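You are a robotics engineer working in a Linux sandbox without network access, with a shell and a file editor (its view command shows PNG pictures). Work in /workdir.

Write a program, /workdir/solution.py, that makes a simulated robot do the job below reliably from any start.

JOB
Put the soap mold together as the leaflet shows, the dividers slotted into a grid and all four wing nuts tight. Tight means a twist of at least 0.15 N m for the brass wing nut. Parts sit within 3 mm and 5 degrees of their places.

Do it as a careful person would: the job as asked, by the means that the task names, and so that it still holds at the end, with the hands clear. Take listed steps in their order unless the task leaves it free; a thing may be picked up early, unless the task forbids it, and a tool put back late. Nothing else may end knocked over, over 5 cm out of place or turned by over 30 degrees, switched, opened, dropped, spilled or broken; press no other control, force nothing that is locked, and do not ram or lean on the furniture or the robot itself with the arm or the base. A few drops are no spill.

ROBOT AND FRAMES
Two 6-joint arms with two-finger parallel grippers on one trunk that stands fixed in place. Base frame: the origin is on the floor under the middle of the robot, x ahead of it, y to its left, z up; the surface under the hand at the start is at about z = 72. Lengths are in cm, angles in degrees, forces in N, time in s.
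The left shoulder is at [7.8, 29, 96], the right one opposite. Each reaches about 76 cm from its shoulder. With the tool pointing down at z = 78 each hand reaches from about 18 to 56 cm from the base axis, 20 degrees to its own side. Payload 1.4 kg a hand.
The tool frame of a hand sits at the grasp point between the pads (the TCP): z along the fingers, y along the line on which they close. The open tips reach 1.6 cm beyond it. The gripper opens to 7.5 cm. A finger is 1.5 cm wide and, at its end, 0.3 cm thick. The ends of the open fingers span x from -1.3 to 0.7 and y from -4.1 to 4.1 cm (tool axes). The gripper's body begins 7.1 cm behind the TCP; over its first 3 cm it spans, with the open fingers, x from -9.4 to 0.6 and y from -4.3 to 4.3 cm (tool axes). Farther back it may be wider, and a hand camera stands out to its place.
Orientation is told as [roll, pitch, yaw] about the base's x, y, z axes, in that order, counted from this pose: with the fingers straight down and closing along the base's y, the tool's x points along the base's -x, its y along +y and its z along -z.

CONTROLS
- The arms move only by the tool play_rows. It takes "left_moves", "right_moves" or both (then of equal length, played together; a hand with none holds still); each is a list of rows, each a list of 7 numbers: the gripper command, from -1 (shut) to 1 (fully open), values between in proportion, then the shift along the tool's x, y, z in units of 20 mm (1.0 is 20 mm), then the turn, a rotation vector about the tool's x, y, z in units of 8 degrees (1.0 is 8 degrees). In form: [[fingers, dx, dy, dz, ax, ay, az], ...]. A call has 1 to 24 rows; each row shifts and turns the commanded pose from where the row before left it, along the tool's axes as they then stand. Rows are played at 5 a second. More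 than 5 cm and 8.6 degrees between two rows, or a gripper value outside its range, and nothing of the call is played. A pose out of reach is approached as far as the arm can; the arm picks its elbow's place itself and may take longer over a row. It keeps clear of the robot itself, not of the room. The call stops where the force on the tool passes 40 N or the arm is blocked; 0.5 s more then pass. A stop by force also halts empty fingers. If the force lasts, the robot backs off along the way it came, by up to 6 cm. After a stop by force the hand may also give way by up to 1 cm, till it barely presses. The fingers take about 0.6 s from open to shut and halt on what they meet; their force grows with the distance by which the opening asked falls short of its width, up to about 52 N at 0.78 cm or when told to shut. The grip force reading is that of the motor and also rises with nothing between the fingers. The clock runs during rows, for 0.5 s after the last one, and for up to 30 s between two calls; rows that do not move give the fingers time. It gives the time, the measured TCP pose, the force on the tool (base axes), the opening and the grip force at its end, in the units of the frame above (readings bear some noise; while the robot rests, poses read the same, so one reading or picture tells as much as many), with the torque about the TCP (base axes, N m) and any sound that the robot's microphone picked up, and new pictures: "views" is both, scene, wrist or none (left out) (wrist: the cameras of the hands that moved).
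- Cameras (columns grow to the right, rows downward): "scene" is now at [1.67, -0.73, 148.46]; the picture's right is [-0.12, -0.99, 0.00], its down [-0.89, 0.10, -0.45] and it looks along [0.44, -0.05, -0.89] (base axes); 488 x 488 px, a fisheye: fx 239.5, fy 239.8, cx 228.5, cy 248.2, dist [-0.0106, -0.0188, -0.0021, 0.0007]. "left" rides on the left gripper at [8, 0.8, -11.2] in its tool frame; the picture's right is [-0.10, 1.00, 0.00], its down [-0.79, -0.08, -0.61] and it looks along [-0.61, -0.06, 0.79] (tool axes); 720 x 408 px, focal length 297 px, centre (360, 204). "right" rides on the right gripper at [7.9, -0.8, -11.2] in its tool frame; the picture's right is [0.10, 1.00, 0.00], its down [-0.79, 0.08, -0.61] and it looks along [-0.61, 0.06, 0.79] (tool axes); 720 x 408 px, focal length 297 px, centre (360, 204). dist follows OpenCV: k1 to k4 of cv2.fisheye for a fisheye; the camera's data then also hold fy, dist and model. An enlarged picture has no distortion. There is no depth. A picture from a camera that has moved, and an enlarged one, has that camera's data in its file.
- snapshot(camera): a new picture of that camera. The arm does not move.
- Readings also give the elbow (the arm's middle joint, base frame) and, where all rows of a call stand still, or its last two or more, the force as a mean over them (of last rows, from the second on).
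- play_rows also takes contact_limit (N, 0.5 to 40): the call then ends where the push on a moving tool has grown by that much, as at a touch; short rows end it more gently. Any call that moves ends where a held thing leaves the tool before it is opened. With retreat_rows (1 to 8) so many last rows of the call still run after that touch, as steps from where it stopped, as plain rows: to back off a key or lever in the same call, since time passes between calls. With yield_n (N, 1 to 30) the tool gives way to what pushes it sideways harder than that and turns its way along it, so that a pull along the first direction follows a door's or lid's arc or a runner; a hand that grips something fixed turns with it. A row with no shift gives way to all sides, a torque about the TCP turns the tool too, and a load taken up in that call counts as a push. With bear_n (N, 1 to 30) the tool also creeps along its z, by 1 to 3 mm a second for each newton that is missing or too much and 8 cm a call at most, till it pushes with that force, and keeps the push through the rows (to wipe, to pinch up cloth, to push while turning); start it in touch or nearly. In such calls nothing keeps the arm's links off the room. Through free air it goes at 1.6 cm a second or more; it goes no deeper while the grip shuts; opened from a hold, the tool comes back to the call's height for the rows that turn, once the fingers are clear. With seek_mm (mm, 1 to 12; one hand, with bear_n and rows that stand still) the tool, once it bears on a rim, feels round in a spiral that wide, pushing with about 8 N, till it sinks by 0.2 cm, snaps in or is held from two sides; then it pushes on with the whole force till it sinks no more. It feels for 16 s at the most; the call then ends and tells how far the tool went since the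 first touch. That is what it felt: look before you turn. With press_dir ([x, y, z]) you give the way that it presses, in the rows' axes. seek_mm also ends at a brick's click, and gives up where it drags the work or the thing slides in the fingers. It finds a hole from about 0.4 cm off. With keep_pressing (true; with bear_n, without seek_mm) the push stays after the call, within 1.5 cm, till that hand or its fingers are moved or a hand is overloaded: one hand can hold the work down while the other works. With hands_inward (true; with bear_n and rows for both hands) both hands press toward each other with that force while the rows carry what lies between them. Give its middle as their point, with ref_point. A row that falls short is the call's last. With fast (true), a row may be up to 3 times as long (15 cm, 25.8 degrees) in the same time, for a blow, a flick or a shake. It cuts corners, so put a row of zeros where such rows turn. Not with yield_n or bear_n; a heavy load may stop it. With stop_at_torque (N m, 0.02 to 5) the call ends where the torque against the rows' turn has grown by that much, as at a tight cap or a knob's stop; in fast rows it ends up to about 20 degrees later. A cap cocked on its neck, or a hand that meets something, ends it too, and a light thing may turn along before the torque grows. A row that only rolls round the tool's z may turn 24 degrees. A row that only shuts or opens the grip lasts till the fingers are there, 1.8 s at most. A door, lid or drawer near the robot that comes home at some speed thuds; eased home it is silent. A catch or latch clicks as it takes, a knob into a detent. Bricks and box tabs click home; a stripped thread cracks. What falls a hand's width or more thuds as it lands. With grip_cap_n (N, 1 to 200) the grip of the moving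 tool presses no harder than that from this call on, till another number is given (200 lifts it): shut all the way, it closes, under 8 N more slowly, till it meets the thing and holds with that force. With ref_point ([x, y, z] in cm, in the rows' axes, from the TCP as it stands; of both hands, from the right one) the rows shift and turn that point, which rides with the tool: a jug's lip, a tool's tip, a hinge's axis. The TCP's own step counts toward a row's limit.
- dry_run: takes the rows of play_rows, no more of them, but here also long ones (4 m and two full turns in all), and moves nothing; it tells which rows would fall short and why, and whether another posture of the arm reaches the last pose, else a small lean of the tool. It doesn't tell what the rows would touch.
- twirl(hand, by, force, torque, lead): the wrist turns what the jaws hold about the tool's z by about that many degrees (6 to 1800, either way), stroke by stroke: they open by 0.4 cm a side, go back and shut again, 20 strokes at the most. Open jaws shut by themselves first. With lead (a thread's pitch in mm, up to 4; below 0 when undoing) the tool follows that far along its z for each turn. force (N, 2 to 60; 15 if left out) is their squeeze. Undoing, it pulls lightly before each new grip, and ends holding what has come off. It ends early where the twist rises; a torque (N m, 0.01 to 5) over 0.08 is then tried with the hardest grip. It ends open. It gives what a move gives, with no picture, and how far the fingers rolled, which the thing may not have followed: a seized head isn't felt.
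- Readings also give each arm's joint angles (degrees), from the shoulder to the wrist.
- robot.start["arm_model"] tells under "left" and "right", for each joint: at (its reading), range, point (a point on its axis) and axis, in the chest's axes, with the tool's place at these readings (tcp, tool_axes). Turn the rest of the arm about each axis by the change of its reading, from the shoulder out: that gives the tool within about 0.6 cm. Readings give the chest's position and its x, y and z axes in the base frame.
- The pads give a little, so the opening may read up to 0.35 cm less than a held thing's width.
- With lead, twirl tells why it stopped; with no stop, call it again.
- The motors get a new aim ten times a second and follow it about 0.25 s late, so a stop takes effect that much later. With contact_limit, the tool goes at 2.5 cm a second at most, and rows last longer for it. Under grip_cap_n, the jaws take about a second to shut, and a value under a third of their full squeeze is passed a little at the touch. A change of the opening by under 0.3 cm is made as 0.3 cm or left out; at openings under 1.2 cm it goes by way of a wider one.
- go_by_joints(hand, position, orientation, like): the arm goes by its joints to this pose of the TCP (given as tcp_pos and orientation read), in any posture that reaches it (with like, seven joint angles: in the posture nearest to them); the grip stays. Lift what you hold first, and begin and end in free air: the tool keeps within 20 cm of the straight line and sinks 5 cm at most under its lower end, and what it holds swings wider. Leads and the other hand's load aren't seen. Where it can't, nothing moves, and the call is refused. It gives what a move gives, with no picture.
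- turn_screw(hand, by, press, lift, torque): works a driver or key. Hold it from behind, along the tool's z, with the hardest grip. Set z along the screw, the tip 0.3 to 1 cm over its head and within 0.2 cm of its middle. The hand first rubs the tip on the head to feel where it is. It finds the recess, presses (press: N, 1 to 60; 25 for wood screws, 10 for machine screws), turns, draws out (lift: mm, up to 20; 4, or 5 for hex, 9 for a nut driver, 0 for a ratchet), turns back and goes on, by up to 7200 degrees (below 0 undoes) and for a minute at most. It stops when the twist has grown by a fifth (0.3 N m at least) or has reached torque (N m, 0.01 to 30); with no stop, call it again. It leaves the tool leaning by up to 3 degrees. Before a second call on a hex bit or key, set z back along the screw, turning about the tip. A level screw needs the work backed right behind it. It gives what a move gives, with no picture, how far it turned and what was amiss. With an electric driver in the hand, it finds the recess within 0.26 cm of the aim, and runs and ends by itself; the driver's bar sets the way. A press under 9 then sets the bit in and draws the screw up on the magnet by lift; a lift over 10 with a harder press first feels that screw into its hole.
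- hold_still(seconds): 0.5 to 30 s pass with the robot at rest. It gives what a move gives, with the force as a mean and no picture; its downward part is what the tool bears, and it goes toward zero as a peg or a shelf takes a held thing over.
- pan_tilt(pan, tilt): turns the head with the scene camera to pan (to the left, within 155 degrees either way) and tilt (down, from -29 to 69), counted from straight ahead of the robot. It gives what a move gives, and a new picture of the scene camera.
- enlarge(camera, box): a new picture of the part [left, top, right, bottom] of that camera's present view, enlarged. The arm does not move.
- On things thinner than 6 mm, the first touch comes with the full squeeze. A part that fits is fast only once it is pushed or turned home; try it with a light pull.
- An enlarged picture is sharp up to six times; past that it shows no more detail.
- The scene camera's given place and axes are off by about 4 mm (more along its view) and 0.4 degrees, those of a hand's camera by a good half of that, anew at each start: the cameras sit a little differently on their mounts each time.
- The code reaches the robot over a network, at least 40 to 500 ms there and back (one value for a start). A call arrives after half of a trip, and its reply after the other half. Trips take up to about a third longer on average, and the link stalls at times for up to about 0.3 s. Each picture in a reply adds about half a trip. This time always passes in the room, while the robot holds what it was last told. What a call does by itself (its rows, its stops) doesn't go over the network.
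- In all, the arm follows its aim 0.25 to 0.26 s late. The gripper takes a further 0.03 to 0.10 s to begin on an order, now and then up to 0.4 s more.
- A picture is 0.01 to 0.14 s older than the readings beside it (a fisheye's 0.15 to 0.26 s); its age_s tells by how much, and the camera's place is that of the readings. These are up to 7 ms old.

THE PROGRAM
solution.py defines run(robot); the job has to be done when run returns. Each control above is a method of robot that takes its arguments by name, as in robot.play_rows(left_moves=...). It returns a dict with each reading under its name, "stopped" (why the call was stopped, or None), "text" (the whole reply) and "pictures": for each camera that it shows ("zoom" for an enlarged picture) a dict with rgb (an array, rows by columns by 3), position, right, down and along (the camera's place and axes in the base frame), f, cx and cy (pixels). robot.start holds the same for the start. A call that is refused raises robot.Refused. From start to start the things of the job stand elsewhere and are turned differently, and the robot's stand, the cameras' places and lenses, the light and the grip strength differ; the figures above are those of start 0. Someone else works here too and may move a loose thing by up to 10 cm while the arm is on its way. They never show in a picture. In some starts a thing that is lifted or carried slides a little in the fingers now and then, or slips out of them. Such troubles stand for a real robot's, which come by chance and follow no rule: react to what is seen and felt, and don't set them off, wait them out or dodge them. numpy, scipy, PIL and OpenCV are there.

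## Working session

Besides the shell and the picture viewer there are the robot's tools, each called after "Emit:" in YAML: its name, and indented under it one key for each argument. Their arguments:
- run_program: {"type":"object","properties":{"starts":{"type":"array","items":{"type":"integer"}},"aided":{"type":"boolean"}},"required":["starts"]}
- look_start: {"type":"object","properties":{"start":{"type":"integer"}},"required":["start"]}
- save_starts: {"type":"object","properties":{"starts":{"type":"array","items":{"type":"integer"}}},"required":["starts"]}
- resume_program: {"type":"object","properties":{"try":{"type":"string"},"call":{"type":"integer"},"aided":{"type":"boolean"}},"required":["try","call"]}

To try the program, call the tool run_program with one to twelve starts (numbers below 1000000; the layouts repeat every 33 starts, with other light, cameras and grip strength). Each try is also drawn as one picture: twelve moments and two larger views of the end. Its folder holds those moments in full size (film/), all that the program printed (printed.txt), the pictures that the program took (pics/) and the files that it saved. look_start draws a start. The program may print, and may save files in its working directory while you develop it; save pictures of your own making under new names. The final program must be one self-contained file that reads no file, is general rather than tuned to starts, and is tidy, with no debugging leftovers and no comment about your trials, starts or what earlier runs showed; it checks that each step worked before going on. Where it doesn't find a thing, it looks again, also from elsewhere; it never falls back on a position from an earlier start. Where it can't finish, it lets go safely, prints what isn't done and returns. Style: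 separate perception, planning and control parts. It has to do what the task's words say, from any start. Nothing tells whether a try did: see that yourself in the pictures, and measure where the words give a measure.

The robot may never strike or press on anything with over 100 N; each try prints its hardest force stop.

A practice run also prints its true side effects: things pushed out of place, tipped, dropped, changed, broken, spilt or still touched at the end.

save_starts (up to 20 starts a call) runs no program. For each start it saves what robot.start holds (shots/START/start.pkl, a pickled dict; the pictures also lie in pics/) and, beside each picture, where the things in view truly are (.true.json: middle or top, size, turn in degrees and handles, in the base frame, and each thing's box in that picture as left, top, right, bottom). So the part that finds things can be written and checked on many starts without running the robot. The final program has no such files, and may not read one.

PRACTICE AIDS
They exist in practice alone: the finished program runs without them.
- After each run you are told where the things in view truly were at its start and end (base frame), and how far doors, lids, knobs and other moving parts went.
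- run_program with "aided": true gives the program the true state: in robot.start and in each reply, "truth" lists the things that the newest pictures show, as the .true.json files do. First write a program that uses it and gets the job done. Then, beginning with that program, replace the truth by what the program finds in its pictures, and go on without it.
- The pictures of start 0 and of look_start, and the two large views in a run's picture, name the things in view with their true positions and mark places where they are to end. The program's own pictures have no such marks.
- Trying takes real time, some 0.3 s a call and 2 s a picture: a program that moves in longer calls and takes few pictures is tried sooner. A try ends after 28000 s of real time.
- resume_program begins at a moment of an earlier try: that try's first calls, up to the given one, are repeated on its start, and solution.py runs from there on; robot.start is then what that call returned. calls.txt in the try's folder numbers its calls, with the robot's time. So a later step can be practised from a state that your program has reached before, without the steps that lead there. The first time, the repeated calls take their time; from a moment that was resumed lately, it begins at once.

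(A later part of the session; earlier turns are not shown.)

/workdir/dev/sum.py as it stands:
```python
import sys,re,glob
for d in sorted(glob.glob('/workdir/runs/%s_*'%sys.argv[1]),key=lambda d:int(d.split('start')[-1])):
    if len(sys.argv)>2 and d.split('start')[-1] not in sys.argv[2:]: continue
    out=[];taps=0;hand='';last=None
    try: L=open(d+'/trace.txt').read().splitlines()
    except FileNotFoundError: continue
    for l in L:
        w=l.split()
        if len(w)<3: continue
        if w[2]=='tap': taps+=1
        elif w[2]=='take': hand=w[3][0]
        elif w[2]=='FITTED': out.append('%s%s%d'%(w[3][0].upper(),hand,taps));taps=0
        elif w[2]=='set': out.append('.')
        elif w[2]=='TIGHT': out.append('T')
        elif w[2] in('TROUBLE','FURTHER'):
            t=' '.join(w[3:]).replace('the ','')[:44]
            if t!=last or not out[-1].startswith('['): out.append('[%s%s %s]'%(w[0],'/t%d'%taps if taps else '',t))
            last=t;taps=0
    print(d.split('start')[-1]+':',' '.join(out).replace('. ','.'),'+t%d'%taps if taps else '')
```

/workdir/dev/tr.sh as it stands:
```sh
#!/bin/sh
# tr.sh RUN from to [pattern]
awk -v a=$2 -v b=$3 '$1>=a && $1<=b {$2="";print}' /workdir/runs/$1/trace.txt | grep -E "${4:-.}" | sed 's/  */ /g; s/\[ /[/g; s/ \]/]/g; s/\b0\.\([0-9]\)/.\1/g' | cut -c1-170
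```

Emit:
run_program:
  starts: [103,63,118,86,87,88,89,90,91,92,93,94]
  aided: true

```text
start 103: the program ran to its end; ended at 2255 s after 1237 calls; force stops 0; side effects: none; picture: runs/056_start103/film.png
truly, at the start (base frame, cm): long mold wall middle [45.5, 6.5, 74.5], turned -3.0 degrees; short mold wall middle [57.9, -38.3, 74.5], turned 81.0 degrees; dark clamp bar middle [47.5, -58.6, 72.6], turned -135.0 degrees; long mold wall middle [57.1, 13.3, 74.5], turned 4.0 degrees; short mold wall middle [64.9, -39.1, 74.5], turned -78.0 degrees; dark clamp bar middle [34.0, 34.1, 72.6], turned -66.0 degrees; long white divider middle [53.4, 26.6, 75.0], turned 6.0 degrees; long white divider middle [53.9, 22.4, 75.0], turned 6.0 degrees; short green divider middle [47.1, -32.7, 75.0], turned -21.0 degrees; short green divider middle [45.6, -36.6, 75.0], turned -21.0 degrees; short green divider middle [44.1, -40.5, 75.0], turned -21.0 degrees; short green divider middle [42.6, -44.5, 75.0], turned -21.0 degrees; brass wing nut middle [72.9, 6.9, 72.7], turned -7.0 degrees; brass wing nut middle [38.3, -23.0, 72.7], turned -94.0 degrees; brass wing nut middle [35.5, -1.8, 72.7], turned 48.0 degrees; brass wing nut middle [34.3, -9.2, 72.7], turned -153.0 degrees
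truly, at the end (base frame, cm): long mold wall middle [29.9, -13.1, 76.9], turned 79.0 degrees; short mold wall middle [41.0, -3.0, 76.9], turned -11.0 degrees; dark clamp bar middle [40.2, -3.5, 80.0], turned 169.0 degrees; long mold wall middle [51.7, -16.9, 73.1], turned -99.0 degrees; short mold wall middle [36.1, -26.5, 76.9], turned 170.0 degrees; dark clamp bar middle [35.9, -25.7, 80.0], turned -11.0 degrees; long white divider middle [42.8, -15.6, 74.6], turned -101.0 degrees; long white divider middle [35.6, -14.4, 76.6], turned -101.0 degrees; short green divider middle [39.2, -8.5, 76.9], turned -11.0 degrees; short green divider middle [38.4, -12.7, 76.9], turned -11.0 degrees; short green divider middle [37.6, -16.9, 76.9], turned -10.0 degrees; short green divider middle [36.8, -21.1, 76.9], turned -10.0 degrees; brass wing nut middle [31.8, -1.9, 81.5], turned -138.0 degrees; brass wing nut middle [27.5, -24.1, 81.5], turned 77.0 degrees; turner motor middle [43.0, 64.5, 75.8], turned -90.0 degrees; brown setting egg middle [42.7, 73.0, 75.8], turned -90.0 degrees
Setback at 1256 s: the fingers did not close well on the nut in the mold.
Setback at 1703 s: the nut is not where it was.
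Setback at 1740 s: the nut is not where it was.
Setback at 1778 s: the nut is not where it was.
Setback at 1811 s: a path leaves the arm's reach.
Setback at 1813 s: cannot convert float NaN to integer.
Setback at 1816 s: cannot convert float NaN to integer.
Setback at 1837 s: the nut is not where it was.
The mold is together and all four wing nuts are tight.
wall 3042 s, cpu 315 s, 1238 calls

start 63: the program ran to its end; ended at 1910 s after 930 calls; force stops 0; side effects: none; picture: runs/056_start63/film.png
truly, at the start (base frame, cm): long mold wall middle [53.0, 13.0, 74.5], turned 0.0 degrees; short mold wall middle [59.9, -36.4, 74.5], turned -90.0 degrees; dark clamp bar middle [32.2, -51.2, 72.6], turned -164.0 degrees; long mold wall middle [39.7, 18.3, 74.5], turned 173.0 degrees; short mold wall middle [72.0, -40.7, 74.5], turned 156.0 degrees; dark clamp bar middle [56.4, 38.8, 72.6], turned 170.0 degrees; long white divider middle [52.0, 29.1, 75.0], turned 0.0 degrees; long white divider middle [52.0, 24.9, 75.0], turned 0.0 degrees; short green divider middle [47.1, -28.8, 75.0], turned 12.0 degrees; short green divider middle [48.0, -32.9, 75.0], turned 12.0 degrees; short green divider middle [48.9, -37.0, 75.0], turned 12.0 degrees; short green divider middle [49.7, -41.1, 75.0], turned 12.0 degrees; brass wing nut middle [37.5, -13.6, 72.7], turned 136.0 degrees; brass wing nut middle [36.7, -19.9, 72.7], turned -95.0 degrees; brass wing nut middle [30.8, -0.2, 72.7], turned 154.0 degrees; brass wing nut middle [27.6, -29.3, 72.7], turned -16.0 degrees
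truly, at the end (base frame, cm): long mold wall middle [43.1, -4.5, 76.9], turned -92.0 degrees; short mold wall middle [34.3, -15.5, 76.9], turned 178.0 degrees; dark clamp bar middle [34.4, -15.5, 80.0], turned 178.0 degrees; long mold wall middle [26.4, -3.8, 76.9], turned 88.0 degrees; dark clamp bar middle [35.1, 7.2, 80.0], turned 178.0 degrees; long white divider middle [37.3, -4.2, 76.6], turned -92.0 degrees; long white divider middle [32.3, -4.0, 76.6], turned -92.0 degrees; short green divider middle [35.1, 2.4, 76.6], turned -2.0 degrees; short green divider middle [34.8, -2.0, 76.6], turned -2.0 degrees; short green divider middle [34.5, -10.6, 76.6], turned -2.0 degrees; short green divider middle [34.7, -6.3, 76.6], turned -2.0 degrees; brass wing nut middle [43.7, 6.9, 81.5], turned -160.0 degrees; brass wing nut middle [43.0, -15.7, 81.5], turned 80.0 degrees; brass wing nut middle [25.8, -15.2, 81.5], turned 50.0 degrees; turner motor middle [43.0, 69.5, 75.8], turned -90.0 degrees; brown setting egg middle [42.7, 78.0, 75.8], turned -90.0 degrees
The mold is together and all four wing nuts are tight.
wall 2610 s, cpu 198 s, 931 calls

start 118: the program ran to its end; ended at 1074 s after 589 calls; force stops 0; side effects: soap nut2 is still touched; picture: runs/056_start118/film.png
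truly, at the start (base frame, cm): long mold wall middle [51.9, 17.9, 74.5], turned -6.0 degrees; short mold wall middle [46.3, -44.2, 74.5], turned 179.0 degrees; dark clamp bar middle [51.4, -55.4, 72.6], turned -179.0 degrees; long mold wall middle [55.4, 24.5, 74.5], turned 2.0 degrees; short mold wall middle [73.5, -41.1, 74.5], turned 60.0 degrees; dark clamp bar middle [41.7, 41.3, 72.6], turned 106.0 degrees; long white divider middle [59.4, 35.6, 75.0], turned 11.0 degrees; long white divider middle [60.2, 31.5, 75.0], turned 11.0 degrees; short green divider middle [43.2, -24.9, 75.0], turned -8.0 degrees; short green divider middle [42.6, -29.1, 75.0], turned -8.0 degrees; short green divider middle [42.0, -33.3, 75.0], turned -8.0 degrees; short green divider middle [41.5, -37.4, 75.0], turned -8.0 degrees; brass wing nut middle [34.8, 5.6, 72.7], turned -59.0 degrees; brass wing nut middle [29.6, -15.0, 72.7], turned 16.0 degrees; wide divider holder middle [42.3, -31.2, 73.0], turned -98.0 degrees; narrow divider holder middle [59.8, 33.5, 73.0], turned -79.0 degrees
truly, at the end (base frame, cm): long mold wall middle [44.5, -1.0, 76.9], turned -91.0 degrees; short mold wall middle [35.9, -12.1, 76.9], turned 179.0 degrees; dark clamp bar middle [35.9, -12.1, 80.0], turned 179.0 degrees; long mold wall middle [27.8, -0.6, 76.9], turned 89.0 degrees; short mold wall middle [36.4, 10.6, 76.9], turned -2.0 degrees; dark clamp bar middle [36.4, 10.5, 80.0], turned -1.0 degrees; long white divider middle [33.7, -0.8, 76.6], turned -91.0 degrees; long white divider middle [38.6, -0.9, 76.6], turned -91.0 degrees; short green divider middle [36.2, 5.6, 76.6], turned -1.0 degrees; short green divider middle [36.2, 1.4, 76.6], turned -1.0 degrees; short green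 divider middle [36.0, -7.3, 76.6], turned -1.0 degrees; short green divider middle [36.1, -3.0, 76.6], turned -1.0 degrees; brass wing nut middle [45.1, 10.4, 81.5], turned 63.0 degrees; brass wing nut middle [43.8, -11.7, 85.4], turned -62.0 degrees; brass wing nut middle [69.4, -6.6, 72.7], turned -129.0 degrees; soap mold base middle [36.2, -0.7, 76.8], turned -91.0 degrees
Setback at 1072 s: the nut does not go into its seat.
Setback at 1074 s: no place to take the nut to.
Setback at 1074 s: no place to take the nut to.
Setback at 1074 s: no place to take the nut to.
Setback at 1074 s: no place to take the nut to.
Setback at 1074 s: no place to take the nut to.
Setback at 1074 s: no place to take the nut to.
Setback at 1074 s: no place to take the nut to.
Setback at 1074 s: no place to take the nut to.
Setback at 1074 s: no place to take the nut to.
Setback at 1074 s: no place to take the nut to.
Setback at 1074 s: no place to take the nut to.
While letting go: no place to take the nut to
Not done, because no place to take the nut to. Still to fit: 3 x nut; nuts not tight: 3.
wall 1651 s, cpu 161 s, 590 calls

start 86: the program ran to its end; ended at 2119 s after 1013 calls; force stops 0; side effects: none; picture: runs/056_start86/film.png
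truly, at the start (base frame, cm): long mold wall middle [53.0, 18.0, 74.5], turned 0.0 degrees; short mold wall middle [65.4, -43.2, 74.5], turned -5.0 degrees; dark clamp bar middle [37.1, -50.6, 72.6], turned -155.0 degrees; long mold wall middle [53.8, 23.8, 74.5], turned 5.0 degrees; short mold wall middle [69.3, -32.6, 74.5], turned -164.0 degrees; dark clamp bar middle [49.5, 41.7, 72.6], turned -2.0 degrees; long white divider middle [51.5, 34.2, 75.0], turned 1.0 degrees; long white divider middle [51.6, 30.0, 75.0], turned 1.0 degrees; short green divider middle [45.9, -22.0, 75.0], turned -6.0 degrees; short green divider middle [45.5, -26.2, 75.0], turned -6.0 degrees; short green divider middle [45.0, -30.3, 75.0], turned -6.0 degrees; short green divider middle [44.6, -34.5, 75.0], turned -6.0 degrees; brass wing nut middle [35.1, 18.5, 72.7], turned -154.0 degrees; brass wing nut middle [32.1, -20.4, 72.7], turned -115.0 degrees; brass wing nut middle [38.2, 7.8, 72.7], turned -39.0 degrees; brass wing nut middle [37.6, -15.3, 72.7], turned 161.0 degrees
truly, at the end (base frame, cm): long mold wall middle [45.0, -2.0, 76.9], turned -90.0 degrees; dark clamp bar middle [36.7, -13.3, 80.0], turned -179.0 degrees; long mold wall middle [28.2, -2.1, 76.9], turned 90.0 degrees; dark clamp bar middle [36.6, 9.3, 80.0], turned 0.0 degrees; long white divider middle [39.0, -2.0, 76.6], turned -90.0 degrees; long white divider middle [34.1, -2.1, 76.6], turned -90.0 degrees; short green divider middle [36.6, 4.5, 76.6], turned 1.0 degrees; short green divider middle [36.5, 0.1, 76.6], turned 1.0 degrees; short green divider middle [36.6, -4.2, 76.6], turned 0.0 degrees; short green divider middle [36.5, -8.6, 76.6], turned 0.0 degrees; brass wing nut middle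 [27.9, 9.3, 81.5], turned -155.0 degrees; brass wing nut middle [45.1, 9.4, 81.5], turned 35.0 degrees; turner motor middle [43.0, 74.5, 75.8], turned -90.0 degrees; brown setting egg middle [42.7, 83.0, 75.8], turned -90.0 degrees
The mold is together and all four wing nuts are tight.
wall 2768 s, cpu 202 s, 1014 calls

start 87: the program ran to its end; ended at 1881 s after 963 calls; force stops 0; side effects: none; picture: runs/056_start87/film.png
truly, at the start (base frame, cm): long mold wall middle [48.1, 22.6, 74.5], turned 3.0 degrees; short mold wall middle [28.0, -27.7, 74.5], turned 171.0 degrees; dark clamp bar middle [60.7, -44.1, 72.6], turned -73.0 degrees; long mold wall middle [55.9, 28.7, 74.5], turned 3.0 degrees; short mold wall middle [64.2, -27.5, 74.5], turned -16.0 degrees; dark clamp bar middle [57.0, 54.0, 72.6], turned -5.0 degrees; long white divider middle [51.3, 42.6, 75.0], turned 11.0 degrees; long white divider middle [52.1, 38.5, 75.0], turned 11.0 degrees; short green divider middle [47.0, -17.7, 75.0], turned 0.0 degrees; short green divider middle [47.0, -21.9, 75.0], turned 0.0 degrees; short green divider middle [47.0, -26.1, 75.0], turned 0.0 degrees; short green divider middle [47.0, -30.3, 75.0], turned 0.0 degrees; brass wing nut middle [33.3, 6.4, 72.7], turned 146.0 degrees; brass wing nut middle [35.2, -8.3, 72.7], turned 39.0 degrees; brass wing nut middle [39.3, 16.4, 72.7], turned 133.0 degrees; brass wing nut middle [38.0, 4.1, 72.7], turned -88.0 degrees
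truly, at the end (base frame, cm): long mold wall middle [45.0, 0.4, 76.9], turned -89.0 degrees; short mold wall middle [36.8, -11.1, 76.9], turned -179.0 degrees; dark clamp bar middle [36.8, -11.0, 80.0], turned 1.0 degrees; long mold wall middle [28.2, 0.1, 76.9], turned 91.0 degrees; dark clamp bar middle [36.3, 11.6, 80.0], turned 1.0 degrees; long white divider middle [39.0, 0.3, 76.6], turned -89.0 degrees; long white divider middle [34.1, 0.1, 76.6], turned -89.0 degrees; short green divider middle [36.4, 6.7, 76.6], turned 2.0 degrees; short green divider middle [36.5, 2.3, 76.6], turned 1.0 degrees; short green divider middle [36.5, -2.0, 76.6], turned 2.0 degrees; short green divider middle [36.7, -6.3, 76.6], turned 2.0 degrees; brass wing nut middle [28.3, -11.2, 81.5], turned 106.0 degrees; brass wing nut middle [45.0, 11.8, 81.5], turned 38.0 degrees; turner motor middle [43.0, 79.5, 75.8], turned -90.0 degrees
The mold is together and all four wing nuts are tight.
wall 2546 s, cpu 190 s, 964 calls

start 88: the program ran to its end; ended at 1701 s after 917 calls; force stops 0; side effects: none; picture: runs/056_start88/film.png
truly, at the start (base frame, cm): long mold wall middle [54.4, 18.9, 74.5], turned 2.0 degrees; short mold wall middle [66.0, -28.0, 74.5], turned -95.0 degrees; dark clamp bar middle [51.7, -49.5, 72.6], turned -166.0 degrees; long mold wall middle [52.0, 23.8, 74.5], turned 1.0 degrees; short mold wall middle [65.4, -42.1, 74.5], turned -172.0 degrees; dark clamp bar middle [63.0, 48.3, 72.6], turned 167.0 degrees; long white divider middle [51.7, 35.5, 75.0], turned 8.0 degrees; long white divider middle [52.2, 31.3, 75.0], turned 8.0 degrees; short green divider middle [50.0, -23.6, 75.0], turned -10.0 degrees; short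 green divider middle [49.3, -27.8, 75.0], turned -10.0 degrees; short green divider middle [48.5, -31.9, 75.0], turned -10.0 degrees; short green divider middle [47.8, -36.0, 75.0], turned -10.0 degrees; brass wing nut middle [40.1, 6.2, 72.7], turned 43.0 degrees; brass wing nut middle [29.8, -0.3, 72.7], turned 109.0 degrees; brass wing nut middle [37.2, -25.4, 72.7], turned 6.0 degrees; brass wing nut middle [61.2, -28.4, 72.7], turned 59.0 degrees
truly, at the end (base frame, cm): long mold wall middle [28.0, 1.3, 76.9], turned 89.0 degrees; short mold wall middle [36.6, 12.4, 76.9], turned -2.0 degrees; dark clamp bar middle [36.0, -10.3, 80.0], turned 178.0 degrees; long mold wall middle [44.7, 0.8, 76.9], turned -92.0 degrees; short mold wall middle [36.0, -10.3, 76.9], turned 178.0 degrees; dark clamp bar middle [36.6, 12.3, 80.0], turned 178.0 degrees; long white divider middle [38.8, 1.0, 76.6], turned -92.0 degrees; long white divider middle [33.9, 1.1, 76.6], turned -92.0 degrees; short green divider middle [36.6, 7.5, 76.6], turned -1.0 degrees; short green divider middle [36.4, 3.2, 76.6], turned -2.0 degrees; short green divider middle [36.3, -1.2, 76.6], turned -1.0 degrees; short green divider middle [36.2, -5.5, 76.6], turned -1.0 degrees; brass wing nut middle [28.1, 12.5, 81.5], turned -133.0 degrees; brass wing nut middle [44.7, -10.5, 81.5], turned 106.0 degrees; turner motor middle [43.0, 74.5, 75.8], turned -90.0 degrees; brown setting egg middle [42.7, 83.0, 75.8], turned -90.0 degrees
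Setback at 55 s: the nut is not where it was.
The mold is together and all four wing nuts are tight.
wall 2362 s, cpu 190 s, 918 calls

start 89: the program ran to its end; ended at 2217 s after 1048 calls; force stops 0; side effects: none; picture: runs/056_start89/film.png
truly, at the start (base frame, cm): long mold wall middle [39.4, 18.1, 74.5], turned 7.0 degrees; short mold wall middle [28.0, -20.6, 74.5], turned -112.0 degrees; dark clamp bar middle [49.3, -51.9, 72.6], turned -26.0 degrees; long mold wall middle [58.7, 24.3, 74.5], turned 0.0 degrees; short mold wall middle [79.0, -35.6, 74.5], turned -68.0 degrees; dark clamp bar middle [64.5, 43.7, 72.6], turned 174.0 degrees; long white divider middle [54.8, 34.2, 75.0], turned 0.0 degrees; long white divider middle [54.8, 30.0, 75.0], turned 0.0 degrees; short green divider middle [47.3, -28.0, 75.0], turned 9.0 degrees; short green divider middle [47.9, -32.2, 75.0], turned 9.0 degrees; short green divider middle [48.6, -36.3, 75.0], turned 9.0 degrees; short green divider middle [49.2, -40.5, 75.0], turned 9.0 degrees; brass wing nut middle [39.9, 9.2, 72.7], turned 156.0 degrees; brass wing nut middle [37.6, -11.9, 72.7], turned 44.0 degrees; brass wing nut middle [47.5, -21.2, 72.7], turned -169.0 degrees; narrow divider holder middle [54.8, 32.1, 73.0], turned -90.0 degrees
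truly, at the end (base frame, cm): long mold wall middle [28.6, -0.5, 76.9], turned 87.0 degrees; short mold wall middle [36.4, -12.3, 76.9], turned 177.0 degrees; dark clamp bar middle [36.4, -12.2, 80.0], turned -3.0 degrees; long mold wall middle [45.3, -1.4, 76.9], turned -93.0 degrees; short mold wall middle [37.5, 10.3, 76.9], turned -3.0 degrees; dark clamp bar middle [37.5, 10.3, 80.0], turned 177.0 degrees; long white divider middle [39.4, -1.1, 76.6], turned -93.0 degrees; long white divider middle [34.5, -0.9, 76.6], turned -93.0 degrees; short green divider middle [37.3, 5.5, 76.6], turned -3.0 degrees; short green divider middle [36.6, -7.5, 76.6], turned -3.0 degrees; short green divider middle [37.0, 1.1, 76.6], turned -3.0 degrees; short green divider middle [36.8, -3.2, 76.6], turned -3.0 degrees; brass wing nut middle [45.0, -12.6, 81.5], turned 95.0 degrees; brass wing nut middle [29.0, 10.8, 81.5], turned -134.0 degrees; turner motor middle [43.0, 74.5, 75.8], turned -90.0 degrees; brown setting egg middle [42.7, 83.0, 75.8], turned -90.0 degrees
Setback at 1261 s: the nut is not where it was.
The mold is together and all four wing nuts are tight.
wall 2953 s, cpu 252 s, 1049 calls

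start 90: the program ran to its end; ended at 1717 s after 910 calls; force stops 0; side effects: none; picture: runs/056_start90/film.png
truly, at the start (base frame, cm): long mold wall middle [56.7, 18.0, 74.5], turned 3.0 degrees; short mold wall middle [50.9, -40.0, 74.5], turned -178.0 degrees; dark clamp bar middle [48.6, -52.4, 72.6], turned 127.0 degrees; long mold wall middle [54.9, 23.8, 74.5], turned -4.0 degrees; short mold wall middle [58.4, -26.4, 74.5], turned -86.0 degrees; dark clamp bar middle [52.0, 45.7, 72.6], turned -16.0 degrees; long white divider middle [52.6, 36.1, 75.0], turned -3.0 degrees; long white divider middle [52.4, 31.9, 75.0], turned -3.0 degrees; short green divider middle [43.1, -21.7, 75.0], turned -3.0 degrees; short green divider middle [42.9, -25.9, 75.0], turned -3.0 degrees; short green divider middle [42.7, -30.1, 75.0], turned -3.0 degrees; short green divider middle [42.5, -34.3, 75.0], turned -3.0 degrees; brass wing nut middle [36.4, 22.9, 72.7], turned 56.0 degrees; brass wing nut middle [37.5, -1.8, 72.7], turned -30.0 degrees; brass wing nut middle [29.3, -0.3, 72.7], turned -156.0 degrees; brass wing nut middle [39.7, 10.6, 72.7], turned 62.0 degrees
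truly, at the end (base frame, cm): long mold wall middle [45.1, -1.3, 76.9], turned -92.0 degrees; short mold wall middle [36.4, -12.3, 76.9], turned 178.0 degrees; dark clamp bar middle [36.4, -12.3, 80.0], turned 178.0 degrees; long mold wall middle [28.4, -0.7, 76.9], turned 88.0 degrees; short mold wall middle [37.1, 10.3, 76.9], turned -2.0 degrees; dark clamp bar middle [37.2, 10.3, 80.0], turned -2.0 degrees; long white divider middle [39.2, -1.2, 76.6], turned -92.0 degrees; long white divider middle [34.2, -1.0, 76.6], turned -92.0 degrees; short green divider middle [36.8, 5.4, 76.6], turned -1.0 degrees; short green divider middle [36.7, 1.0, 76.6], turned -2.0 degrees; short green divider middle [36.7, -3.2, 76.6], turned -2.0 degrees; short green divider middle [36.5, -7.6, 76.6], turned -2.0 degrees; brass wing nut middle [45.0, -12.5, 81.5], turned -75.0 degrees; brass wing nut middle [28.6, 10.6, 81.5], turned 47.0 degrees; turner motor middle [43.0, 74.5, 75.8], turned -90.0 degrees; brown setting egg middle [42.7, 83.0, 75.8], turned -90.0 degrees
The mold is together and all four wing nuts are tight.
wall 2396 s, cpu 181 s, 911 calls

start 91: the program ran to its end; ended at 1966 s after 993 calls; force stops 0; side effects: none; picture: runs/056_start91/film.png
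truly, at the start (base frame, cm): long mold wall middle [53.0, 23.0, 74.5], turned 0.0 degrees; short mold wall middle [60.1, -21.6, 74.5], turned -87.0 degrees; dark clamp bar middle [47.9, -44.8, 72.6], turned 91.0 degrees; long mold wall middle [62.5, 28.5, 74.5], turned -178.0 degrees; short mold wall middle [71.0, -26.4, 74.5], turned 21.0 degrees; dark clamp bar middle [41.6, 50.2, 72.6], turned 180.0 degrees; long white divider middle [57.6, 39.7, 75.0], turned 8.0 degrees; long white divider middle [58.2, 35.6, 75.0], turned 8.0 degrees; short green divider middle [49.1, -18.0, 75.0], turned 0.0 degrees; short green divider middle [49.1, -22.2, 75.0], turned 0.0 degrees; short green divider middle [49.1, -26.4, 75.0], turned 0.0 degrees; short green divider middle [49.1, -30.6, 75.0], turned 0.0 degrees; brass wing nut middle [32.1, 0.2, 72.7], turned -56.0 degrees; brass wing nut middle [34.7, 20.5, 72.7], turned 24.0 degrees; brass wing nut middle [38.6, 2.7, 72.7], turned -149.0 degrees; wide divider holder middle [49.1, -24.3, 73.0], turned -90.0 degrees
truly, at the end (base frame, cm): long mold wall middle [42.8, 0.7, 76.9], turned -89.0 degrees; short mold wall middle [34.1, 11.8, 76.9], turned 1.0 degrees; dark clamp bar middle [34.7, -10.7, 80.0], turned -179.0 degrees; long mold wall middle [26.1, 0.4, 76.9], turned 91.0 degrees; short mold wall middle [34.7, -10.8, 76.9], turned -179.0 degrees; dark clamp bar middle [34.1, 11.9, 80.0], turned -179.0 degrees; long white divider middle [36.9, 0.5, 76.6], turned -89.0 degrees; long white divider middle [31.9, 0.4, 76.6], turned -89.0 degrees; short green divider middle [34.2, 6.9, 76.6], turned 1.0 degrees; short green divider middle [34.4, 2.6, 76.6], turned 1.0 degrees; short green divider middle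 [34.5, -1.7, 76.6], turned 1.0 degrees; short green divider middle [34.6, -6.1, 76.6], turned 1.0 degrees; brass wing nut middle [42.8, 12.0, 81.5], turned 62.0 degrees; brass wing nut middle [26.0, -10.9, 81.5], turned -95.0 degrees; turner motor middle [43.0, 79.5, 75.8], turned -90.0 degrees
Setback at 1602 s: the nut does not go into its seat.
The mold is together and all four wing nuts are tight.
wall 2727 s, cpu 200 s, 994 calls

start 92: the program ran to its end; ended at 2333 s after 1137 calls; force stops 0; side effects: none; picture: runs/056_start92/film.png
truly, at the start (base frame, cm): long mold wall middle [55.4, 7.4, 74.5], turned 5.0 degrees; short mold wall middle [69.0, -61.0, 74.5], turned 143.0 degrees; dark clamp bar middle [59.8, -43.9, 72.6], turned 92.0 degrees; long mold wall middle [63.0, 14.0, 74.5], turned -1.0 degrees; short mold wall middle [68.9, -17.0, 74.5], turned 92.0 degrees; dark clamp bar middle [45.8, 32.4, 72.6], turned -168.0 degrees; long white divider middle [50.8, 24.9, 75.0], turned 3.0 degrees; long white divider middle [51.0, 20.7, 75.0], turned 3.0 degrees; short green divider middle [42.0, -34.0, 75.0], turned 3.0 degrees; short green divider middle [42.2, -38.2, 75.0], turned 3.0 degrees; short green divider middle [42.4, -42.4, 75.0], turned 3.0 degrees; short green divider middle [42.6, -46.6, 75.0], turned 3.0 degrees; brass wing nut middle [29.4, -13.5, 72.7], turned -23.0 degrees; brass wing nut middle [30.0, -20.6, 72.7], turned -20.0 degrees; brass wing nut middle [39.5, -28.1, 72.7], turned -37.0 degrees; brass wing nut middle [37.4, -7.9, 72.7], turned -28.0 degrees
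truly, at the end (base frame, cm): long mold wall middle [27.6, -10.6, 76.9], turned 87.0 degrees; dark clamp bar middle [35.4, -22.3, 80.0], turned -3.0 degrees; long mold wall middle [44.3, -11.4, 76.9], turned -93.0 degrees; short mold wall middle [35.4, -22.3, 76.9], turned 177.0 degrees; dark clamp bar middle [36.5, 0.3, 80.0], turned 177.0 degrees; long white divider middle [38.4, -11.1, 76.6], turned -93.0 degrees; long white divider middle [33.4, -10.8, 76.6], turned -93.0 degrees; short green divider middle [36.2, -4.4, 76.6], turned -3.0 degrees; short green divider middle [36.0, -8.8, 76.6], turned -3.0 degrees; short green divider middle [35.8, -13.1, 76.6], turned -3.0 degrees; short green divider middle [35.6, -17.4, 76.6], turned -3.0 degrees; brass wing nut middle [26.9, -21.9, 81.5], turned -102.0 degrees; brass wing nut middle [45.1, -0.1, 81.5], turned -148.0 degrees; turner motor middle [43.0, 64.5, 75.8], turned -90.0 degrees; brown setting egg middle [42.7, 73.0, 75.8], turned -90.0 degrees; wide divider holder middle [42.2, -39.6, 73.0], turned -87.0 degrees
Setback at 149 s: the nut did not come to sit well in the fingers.
Setback at 180 s: the nut has slipped out of the fingers.
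Setback at 630 s: the short wall does not go into its seat.
The mold is together and all four wing nuts are tight.
wall 3096 s, cpu 236 s, 1138 calls

start 93: the program ran to its end; ended at 2301 s after 1076 calls; force stops 0; side effects: none; picture: runs/056_start93/film.png
truly, at the start (base frame, cm): long mold wall middle [47.5, 11.8, 74.5], turned -2.0 degrees; short mold wall middle [64.7, -30.1, 74.5], turned 4.0 degrees; dark clamp bar middle [60.1, -46.4, 72.6], turned 8.0 degrees; long mold wall middle [50.5, 19.8, 74.5], turned 0.0 degrees; short mold wall middle [58.9, -56.0, 74.5], turned 167.0 degrees; dark clamp bar middle [32.0, 37.3, 72.6], turned 13.0 degrees; long white divider middle [54.0, 31.0, 75.0], turned -2.0 degrees; long white divider middle [53.9, 26.8, 75.0], turned -2.0 degrees; short green divider middle [47.0, -27.4, 75.0], turned 0.0 degrees; short green divider middle [47.0, -31.6, 75.0], turned 0.0 degrees; short green divider middle [47.0, -35.8, 75.0], turned 0.0 degrees; short green divider middle [47.1, -40.0, 75.0], turned 0.0 degrees; brass wing nut middle [28.4, -17.1, 72.7], turned 84.0 degrees; brass wing nut middle [34.8, -2.1, 72.7], turned 76.0 degrees; brass wing nut middle [32.0, -11.6, 72.7], turned -57.0 degrees; brass wing nut middle [38.1, -20.9, 72.7], turned -143.0 degrees
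truly, at the end (base frame, cm): long mold wall middle [27.9, -5.7, 76.9], turned 86.0 degrees; dark clamp bar middle [35.6, -17.5, 80.0], turned -4.0 degrees; long mold wall middle [44.6, -6.7, 76.9], turned -94.0 degrees; short mold wall middle [35.5, -17.5, 76.9], turned 177.0 degrees; dark clamp bar middle [37.0, 5.1, 80.0], turned -4.0 degrees; long white divider middle [38.6, -6.4, 76.6], turned -94.0 degrees; long white divider middle [33.7, -6.1, 76.6], turned -93.0 degrees; short green divider middle [36.5, 0.1, 76.6], turned -3.0 degrees; short green divider middle [36.3, -4.1, 76.6], turned -3.0 degrees; short green divider middle [36.0, -8.5, 76.6], turned -3.0 degrees; short green divider middle [35.8, -12.8, 76.6], turned -3.0 degrees; brass wing nut middle [27.0, -16.9, 81.5], turned 77.0 degrees; brass wing nut middle [45.5, 4.6, 81.5], turned -147.0 degrees; turner motor middle [43.0, 69.5, 75.8], turned -90.0 degrees; brown setting egg middle [42.7, 78.0, 75.8], turned -90.0 degrees
Setback at 510 s: the short wall does not go into its seat.
The mold is together and all four wing nuts are tight.
wall 3006 s, cpu 199 s, 1077 calls

start 94: the program ran to its end; ended at 2314 s after 1266 calls; force stops 0; side effects: none; picture: runs/056_start94/film.png
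truly, at the start (base frame, cm): long mold wall middle [40.6, 22.4, 74.5], turned 173.0 degrees; short mold wall middle [56.4, -23.3, 74.5], turned 92.0 degrees; dark clamp bar middle [69.0, -32.4, 72.6], turned -40.0 degrees; long mold wall middle [51.6, 29.4, 74.5], turned -1.0 degrees; short mold wall middle [36.7, -39.5, 74.5], turned 175.0 degrees; dark clamp bar middle [68.0, 47.1, 72.6], turned 131.0 degrees; long white divider middle [47.5, 38.7, 75.0], turned -2.0 degrees; long white divider middle [47.4, 34.5, 75.0], turned -2.0 degrees; short green divider middle [45.3, -15.9, 75.0], turned 7.0 degrees; short green divider middle [45.8, -20.1, 75.0], turned 7.0 degrees; short green divider middle [46.3, -24.3, 75.0], turned 7.0 degrees; short green divider middle [46.8, -28.4, 75.0], turned 7.0 degrees; brass wing nut middle [32.2, -2.6, 72.7], turned 103.0 degrees; brass wing nut middle [37.9, -3.2, 72.7], turned 125.0 degrees; brass wing nut middle [32.1, -16.9, 72.7], turned -130.0 degrees; brass wing nut middle [39.3, 4.7, 72.7], turned -164.0 degrees
truly, at the end (base frame, cm): long mold wall middle [25.5, 2.0, 76.9], turned 91.0 degrees; short mold wall middle [33.5, 13.5, 76.9], turned 1.0 degrees; dark clamp bar middle [34.1, -9.1, 80.0], turned -179.0 degrees; long mold wall middle [42.2, 2.3, 76.9], turned -89.0 degrees; short mold wall middle [34.0, -9.2, 76.9], turned -179.0 degrees; dark clamp bar middle [33.6, 13.5, 80.0], turned -179.0 degrees; long white divider middle [36.3, 2.1, 76.6], turned -89.0 degrees; long white divider middle [31.3, 2.0, 76.6], turned -89.0 degrees; short green divider middle [33.7, 4.2, 76.6], turned 1.0 degrees; short green divider middle [33.6, 8.5, 76.6], turned 1.0 degrees; short green divider middle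 [33.8, -0.1, 76.6], turned 2.0 degrees; short green divider middle [34.0, -4.4, 76.6], turned 1.0 degrees; brass wing nut middle [25.4, -9.2, 81.5], turned 120.0 degrees; brass wing nut middle [42.2, 13.7, 81.5], turned -141.0 degrees; turner motor middle [43.0, 79.5, 75.8], turned -90.0 degrees; narrow divider holder middle [47.5, 36.9, 73.0], turned -92.0 degrees
Setback at 685 s: the bar does not go into its seat.
Setback at 805 s: the bar does not go into its seat.
Setback at 944 s: the bar does not go into its seat.
The mold is together and all four wing nuts are tight.
wall 3130 s, cpu 236 s, 1267 calls
```

```bash
cd /workdir; python3 dev/sum.py 056; grep -n -E "FITTED long|take|FITTED short" runs/056_start103/trace.txt | head -14 | cut -c1-200
```

```text
63: ...Ll1 Ll2 Sr2 .Sl1 Wl1 Wl1 Gr2 Gr2 Gr2 Gr2 Br2 Bl1 Nr23 T Nl2 T .Nr1 T .Nr2 T T T T 
86: ...Ll1 .Ll3 Sr1 Sr2 Wl2 Wl1 Gr2 Gr2 Gr2 Gr2 Br14 Bl1 Nr2 T Nl3 T ..Nl10 T ..Nr1 T T T T 
87: ....Ll1 .Ll35 Sr2 Sr3 Wl7 Wl1 Gr2 Gr2 Gr2 Gr2 Bl1 Br2 Nl2 T Nr1 T Nr2 T Nl1 T T T T 
88: [17 nut is not where it was] ..Ll1 .Ll2 Sr2 .Sl1 Wl1 Wl1 Gr2 Gr2 Gr2 Gr2 Br2 Bl3 Nl1 T .Nr1 T Nl2 T .Nr2 T T T T 
89: ...Ll1 Lr1 Sr1 .Sr1 Wl5 Wl1 Gr3 Gr2 Gr4 Gr2 Br4 Bl5 Nl5 T Nr10 T [601 nut is not where it was] ...Nl11 T .Nr32 T T T T 
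90: ...Ll1 .Ll1 Sr1 Sr2 Wl1 Wl1 Gr2 Gr2 Gr2 Gr2 Bl1 Br4 Nr2 T Nl3 T Nl1 T .Nl2 T T T T 
91: ..Ll1 Ll2 .Sr2 Sr2 Wl2 Wl1 Gr2 Gr2 Gr2 Gr2 Bl1 Br1 Nr1 T .Nl5 T Nr1 T .[816/t47 nut does not go into its seat] Nl7 T T T T 
92: ..[66 nut did not come to sit well in fingers] [85 nut has slipped out of fingers] ..Lr1 Ll1 .Sr3 .[321/t47 short wall does not go into its seat] Sr3 Wl2 Wl1 Gr3 Gr2 Gr2 Gr2 Bl11 Br28 Nr26 T Nl1 T Nr4 T Nr1 T T T T 
93: ....Lr2 Ll11 [234/t47 short wall does not go into its seat] Sr1 Sr1 Wl2 Wl1 Gr3 Gr2 Gr2 Gr2 Bl4 Br1 Nr2 T .Nl2 T Nr44 T Nr3 T T T T 
94: ...Ll1 Ll1 Sr1 Sr2 Wl3 Wl2 Gr3 Gr2 Gr2 Gr2 .Br3 .[404/t47 bar does not go into its seat] .[555/t47 bar does not go into its seat] Bl12 Nr2 T .Nl41 T Nr4 T ..Nl1 T T T T 
103: ...Lr2 Ll9 Sr1 .Sr2 Wl1 Wl2 Gr2 Gr2 Gr2 Gr2 Br2 .Br15 Nr1 T Nr1 [698 fingers did not close well on nut in mold] T Nr27 T [930 nut is not where it was] [983 a path leaves arm's reach] [984 cannot convert float NaN to integer [('trave] [997 nut is not where it was] ..Nl1 T T T T 
118: ...Ll1 .Ll1 Sr4 .Sl3 Wl1 Wl1 Gr2 Gr4 Gr2 Gr2 Br3 Bl6 Nl1 T .[588/t47 nut does not go into its seat] [589 no place to take nut to] 
9:17 58s take right nut [ -0.09  -0.32  -0.37  -1.98  30.14 -10.25] skew [0. 0. 0.]
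12:20 66s take right nut [-0.01 -0.01 -0.   -2.35 -0.73  1.52] skew [0. 0. 0.]
23:40 98s take left nut [-0.05  0.04 -0.01  2.09 -1.65 -0.29] skew [0. 0. 0.]
35:57 119s take left nut [ 0.1   0.03 -0.38 27.45 13.65 -1.21] skew [0. 0. 0.]
38:60 125s take left nut [-0.02 -0.01  0.    0.08 -0.91 -0.71] skew [0. 0. 0.]
52:98 190s take right long wall [ 0.08 -0.    0.    0.    0.    0.03] skew [0. 0. 0.]
61:112 211s FITTED long wall ([28.6, -12.1, 76.9], 89.0, 0)
65:117 223s take left long wall [-0.02  0.    0.    0.    0.   -0.07] skew [0. 0. 0.]
98:168 297s FITTED long wall ([51.7, -16.9, 73.1], -99.0, 90)
102:173 316s take right short wall [-0.13  0.05  0.    0.    0.   -0.01] skew [-1.6  -9.87  0.  ]
113:193 347s FITTED short wall ([41.0, -3.0, 76.9], -11.0, 0)
117:197 355s take right short wall [0.01 0.04 0.   0.   0.   0.1 ] skew [ 2.93 -9.57  9.97]
130:215 386s take right short wall [ 0.    0.22  0.    0.    0.   -0.11] skew [0. 0. 0.]
139:230 408s FITTED short wall ([36.3, -25.9, 76.9], 170.0, 0)
```

```bash
cd /workdir; sh dev/tr.sh 056_start103 112 170; ls runs/056_start103/pics | grep png | sort -n | awk -F_ '$1>=120 && $1<=205' | tr '\n' ' '
```

```text
112 seen [.76] .03 0 False
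112 FITTED long wall ([28.6, -12.1, 76.9], 89.0, 0)
112 plan long wall 1.47 [56.98 13.48 74.5]
117 inspect .77
117 grooves .24
117 take left long wall [-.02 0. 0. 0. 0. -.07] skew [0. 0. 0.]
118 down [.18 .28 -.12] [-.02 .32 .57 .08]
119 shut 2.15 [.12 .24 -.12]
123 align .63 .75 [.02 2.37 .38 .55 2.56 -2.77] [-.09 -.5 3.69] err [.04 -.09 -.06] t8 -37.0
123 grooves .43
126 align .67 .76 [-.53 2.41 -.36 .51 2.52 -2.82] [-.08 -.37 4.59] err [.05 -.03 .05] t6 -30.0
126 grooves .98
129 align .7 .75 [-.93 2.37 -.13 .28 2.44 -2.28] [-.02 -.35 6.19] err [.06 -.05 .04] t5 -30.0
129 grooves 1.06
132 align .7 .74 [-1.38 2.41 -.31 .31 2.34 -1.91] [0. -.32 8.35] err [-.07 -.08 .04] t4 -33.0
132 grooves 1.8
134 tap False [0. 0. 0. 0.] [0. 0. 0. 0.] [.29 -0. .62 .03] -.86 err [.8 -1.55 .17] t3
135 tap False [-.03 0. .31 -.01] [.17 -0. 0. .02] [.25 .01 .69 .04] -.63 err [.74 -1.43 .14] t4
136 tap False [-.02 -0. .65 -.01] [.27 0. 0. .04] [.06 -3.24 2.69 -.59] -3.41 err [.82 -1.23 .12] t4
137 tap False [-.02 -0. .69 -0.] [.29 -.87 0. -.12] [.15 -2.35 2.18 -.44] -2.84 err [.84 -1.26 .12] t3
138 tap False [-0. 0. 1.43 0.] [.33 -1.38 0. -.21] [-.08 -1.76 2.73 -.37] -2.67 err [.91 -1.26 .06] t3
139 tap False [-0. 0. 2.18 0.] [.32 -1.68 0. -.28] [.06 -1.44 3.7 -.29] -2.97 err [1.03 -1.22 .14] t3
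140 tap False [-0. 0. 2.43 0.] [.33 -2.23 0. -.38] [-.24 -.85 3.48 -.19] -2.45 err [.96 -1.14 .12] t3
141 tap False [-0. 0. 2.69 0.] [.27 -2.77 0. -.5] [-.08 -.13 3.78 -.08] -2.5 err [1.02 -1.13 .11] t3
144 align .7 .74 [-1.07 -.39 3. .1 -.59 3.23] [-.45 -.1 15.13] err [-.08 -.04 .17] t4 -41.0
144 grooves .09
148 align .72 .72 [.67 -3.59 1.54 -.79 -3.05 4.67] [-.01 -.22 14.79] err [-.19 -.09 .14] t9 -56.0
148 grooves .18
152 align .75 .73 [.16 -.83 .09 -.27 -.73 .83] [-0. -.24 14.91] err [-.09 -.03 .12] t2 -58.0
152 grooves .28
156 align .77 .73 [.08 -.18 .31 .01 -.16 .43] [-0. -.24 14.9] err [-.18 -.09 .13] t0 -59.0
156 grooves .28
157 tap True [0. .01 2.71 0.] [.24 -2.72 0. -.5] [-.32 2.9 1.48 .56] 1.02 err [-.3 .02 -.06] t1
158 home 0 [.03 1.62 3.85 .7 1.5 4.24] [-8.0, 17.0, 10.9] err [-.51 -.56 -.05] t5
160 home 0 [.32 1.5 3.44 .96 1.39 3.67] [-.9, 11.1, 12.1] err [-.58 -.58 -.04] t7
162 home .4 [1.22 -.18 2.49 1.44 -.22 2.47] [10.4, -6.3, -4.2] err [-.47 -.42 .49] t9
163 home .7 [1.11 -.3 .66 1.23 -.32 .82] [12.2, -8.9, -4.5] err [-.23 -.11 .45] t8
168 seen [.21] -.08 0 False
168 FITTED long wall ([51.7, -16.9, 73.1], -99.0, 90)
168 plan short wall 4.86 [57.74 -38.34 74.5]
124_right.png 125_zoom.png 133_right.png 134_zoom.png 139_left.png 140_zoom.png 145_left.png 146_zoom.png 149_left.png 150_zoom.png 152_left.png 153_zoom.png 155_left.png 156_zoom.png 168_left.png 169_zoom.png 173_left.png 174_zoom.png 177_left.png 178_zoom.png 181_left.png 182_zoom.png 195_left.png 196_zoom.png 201_right.png 202_zoom.png 
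```

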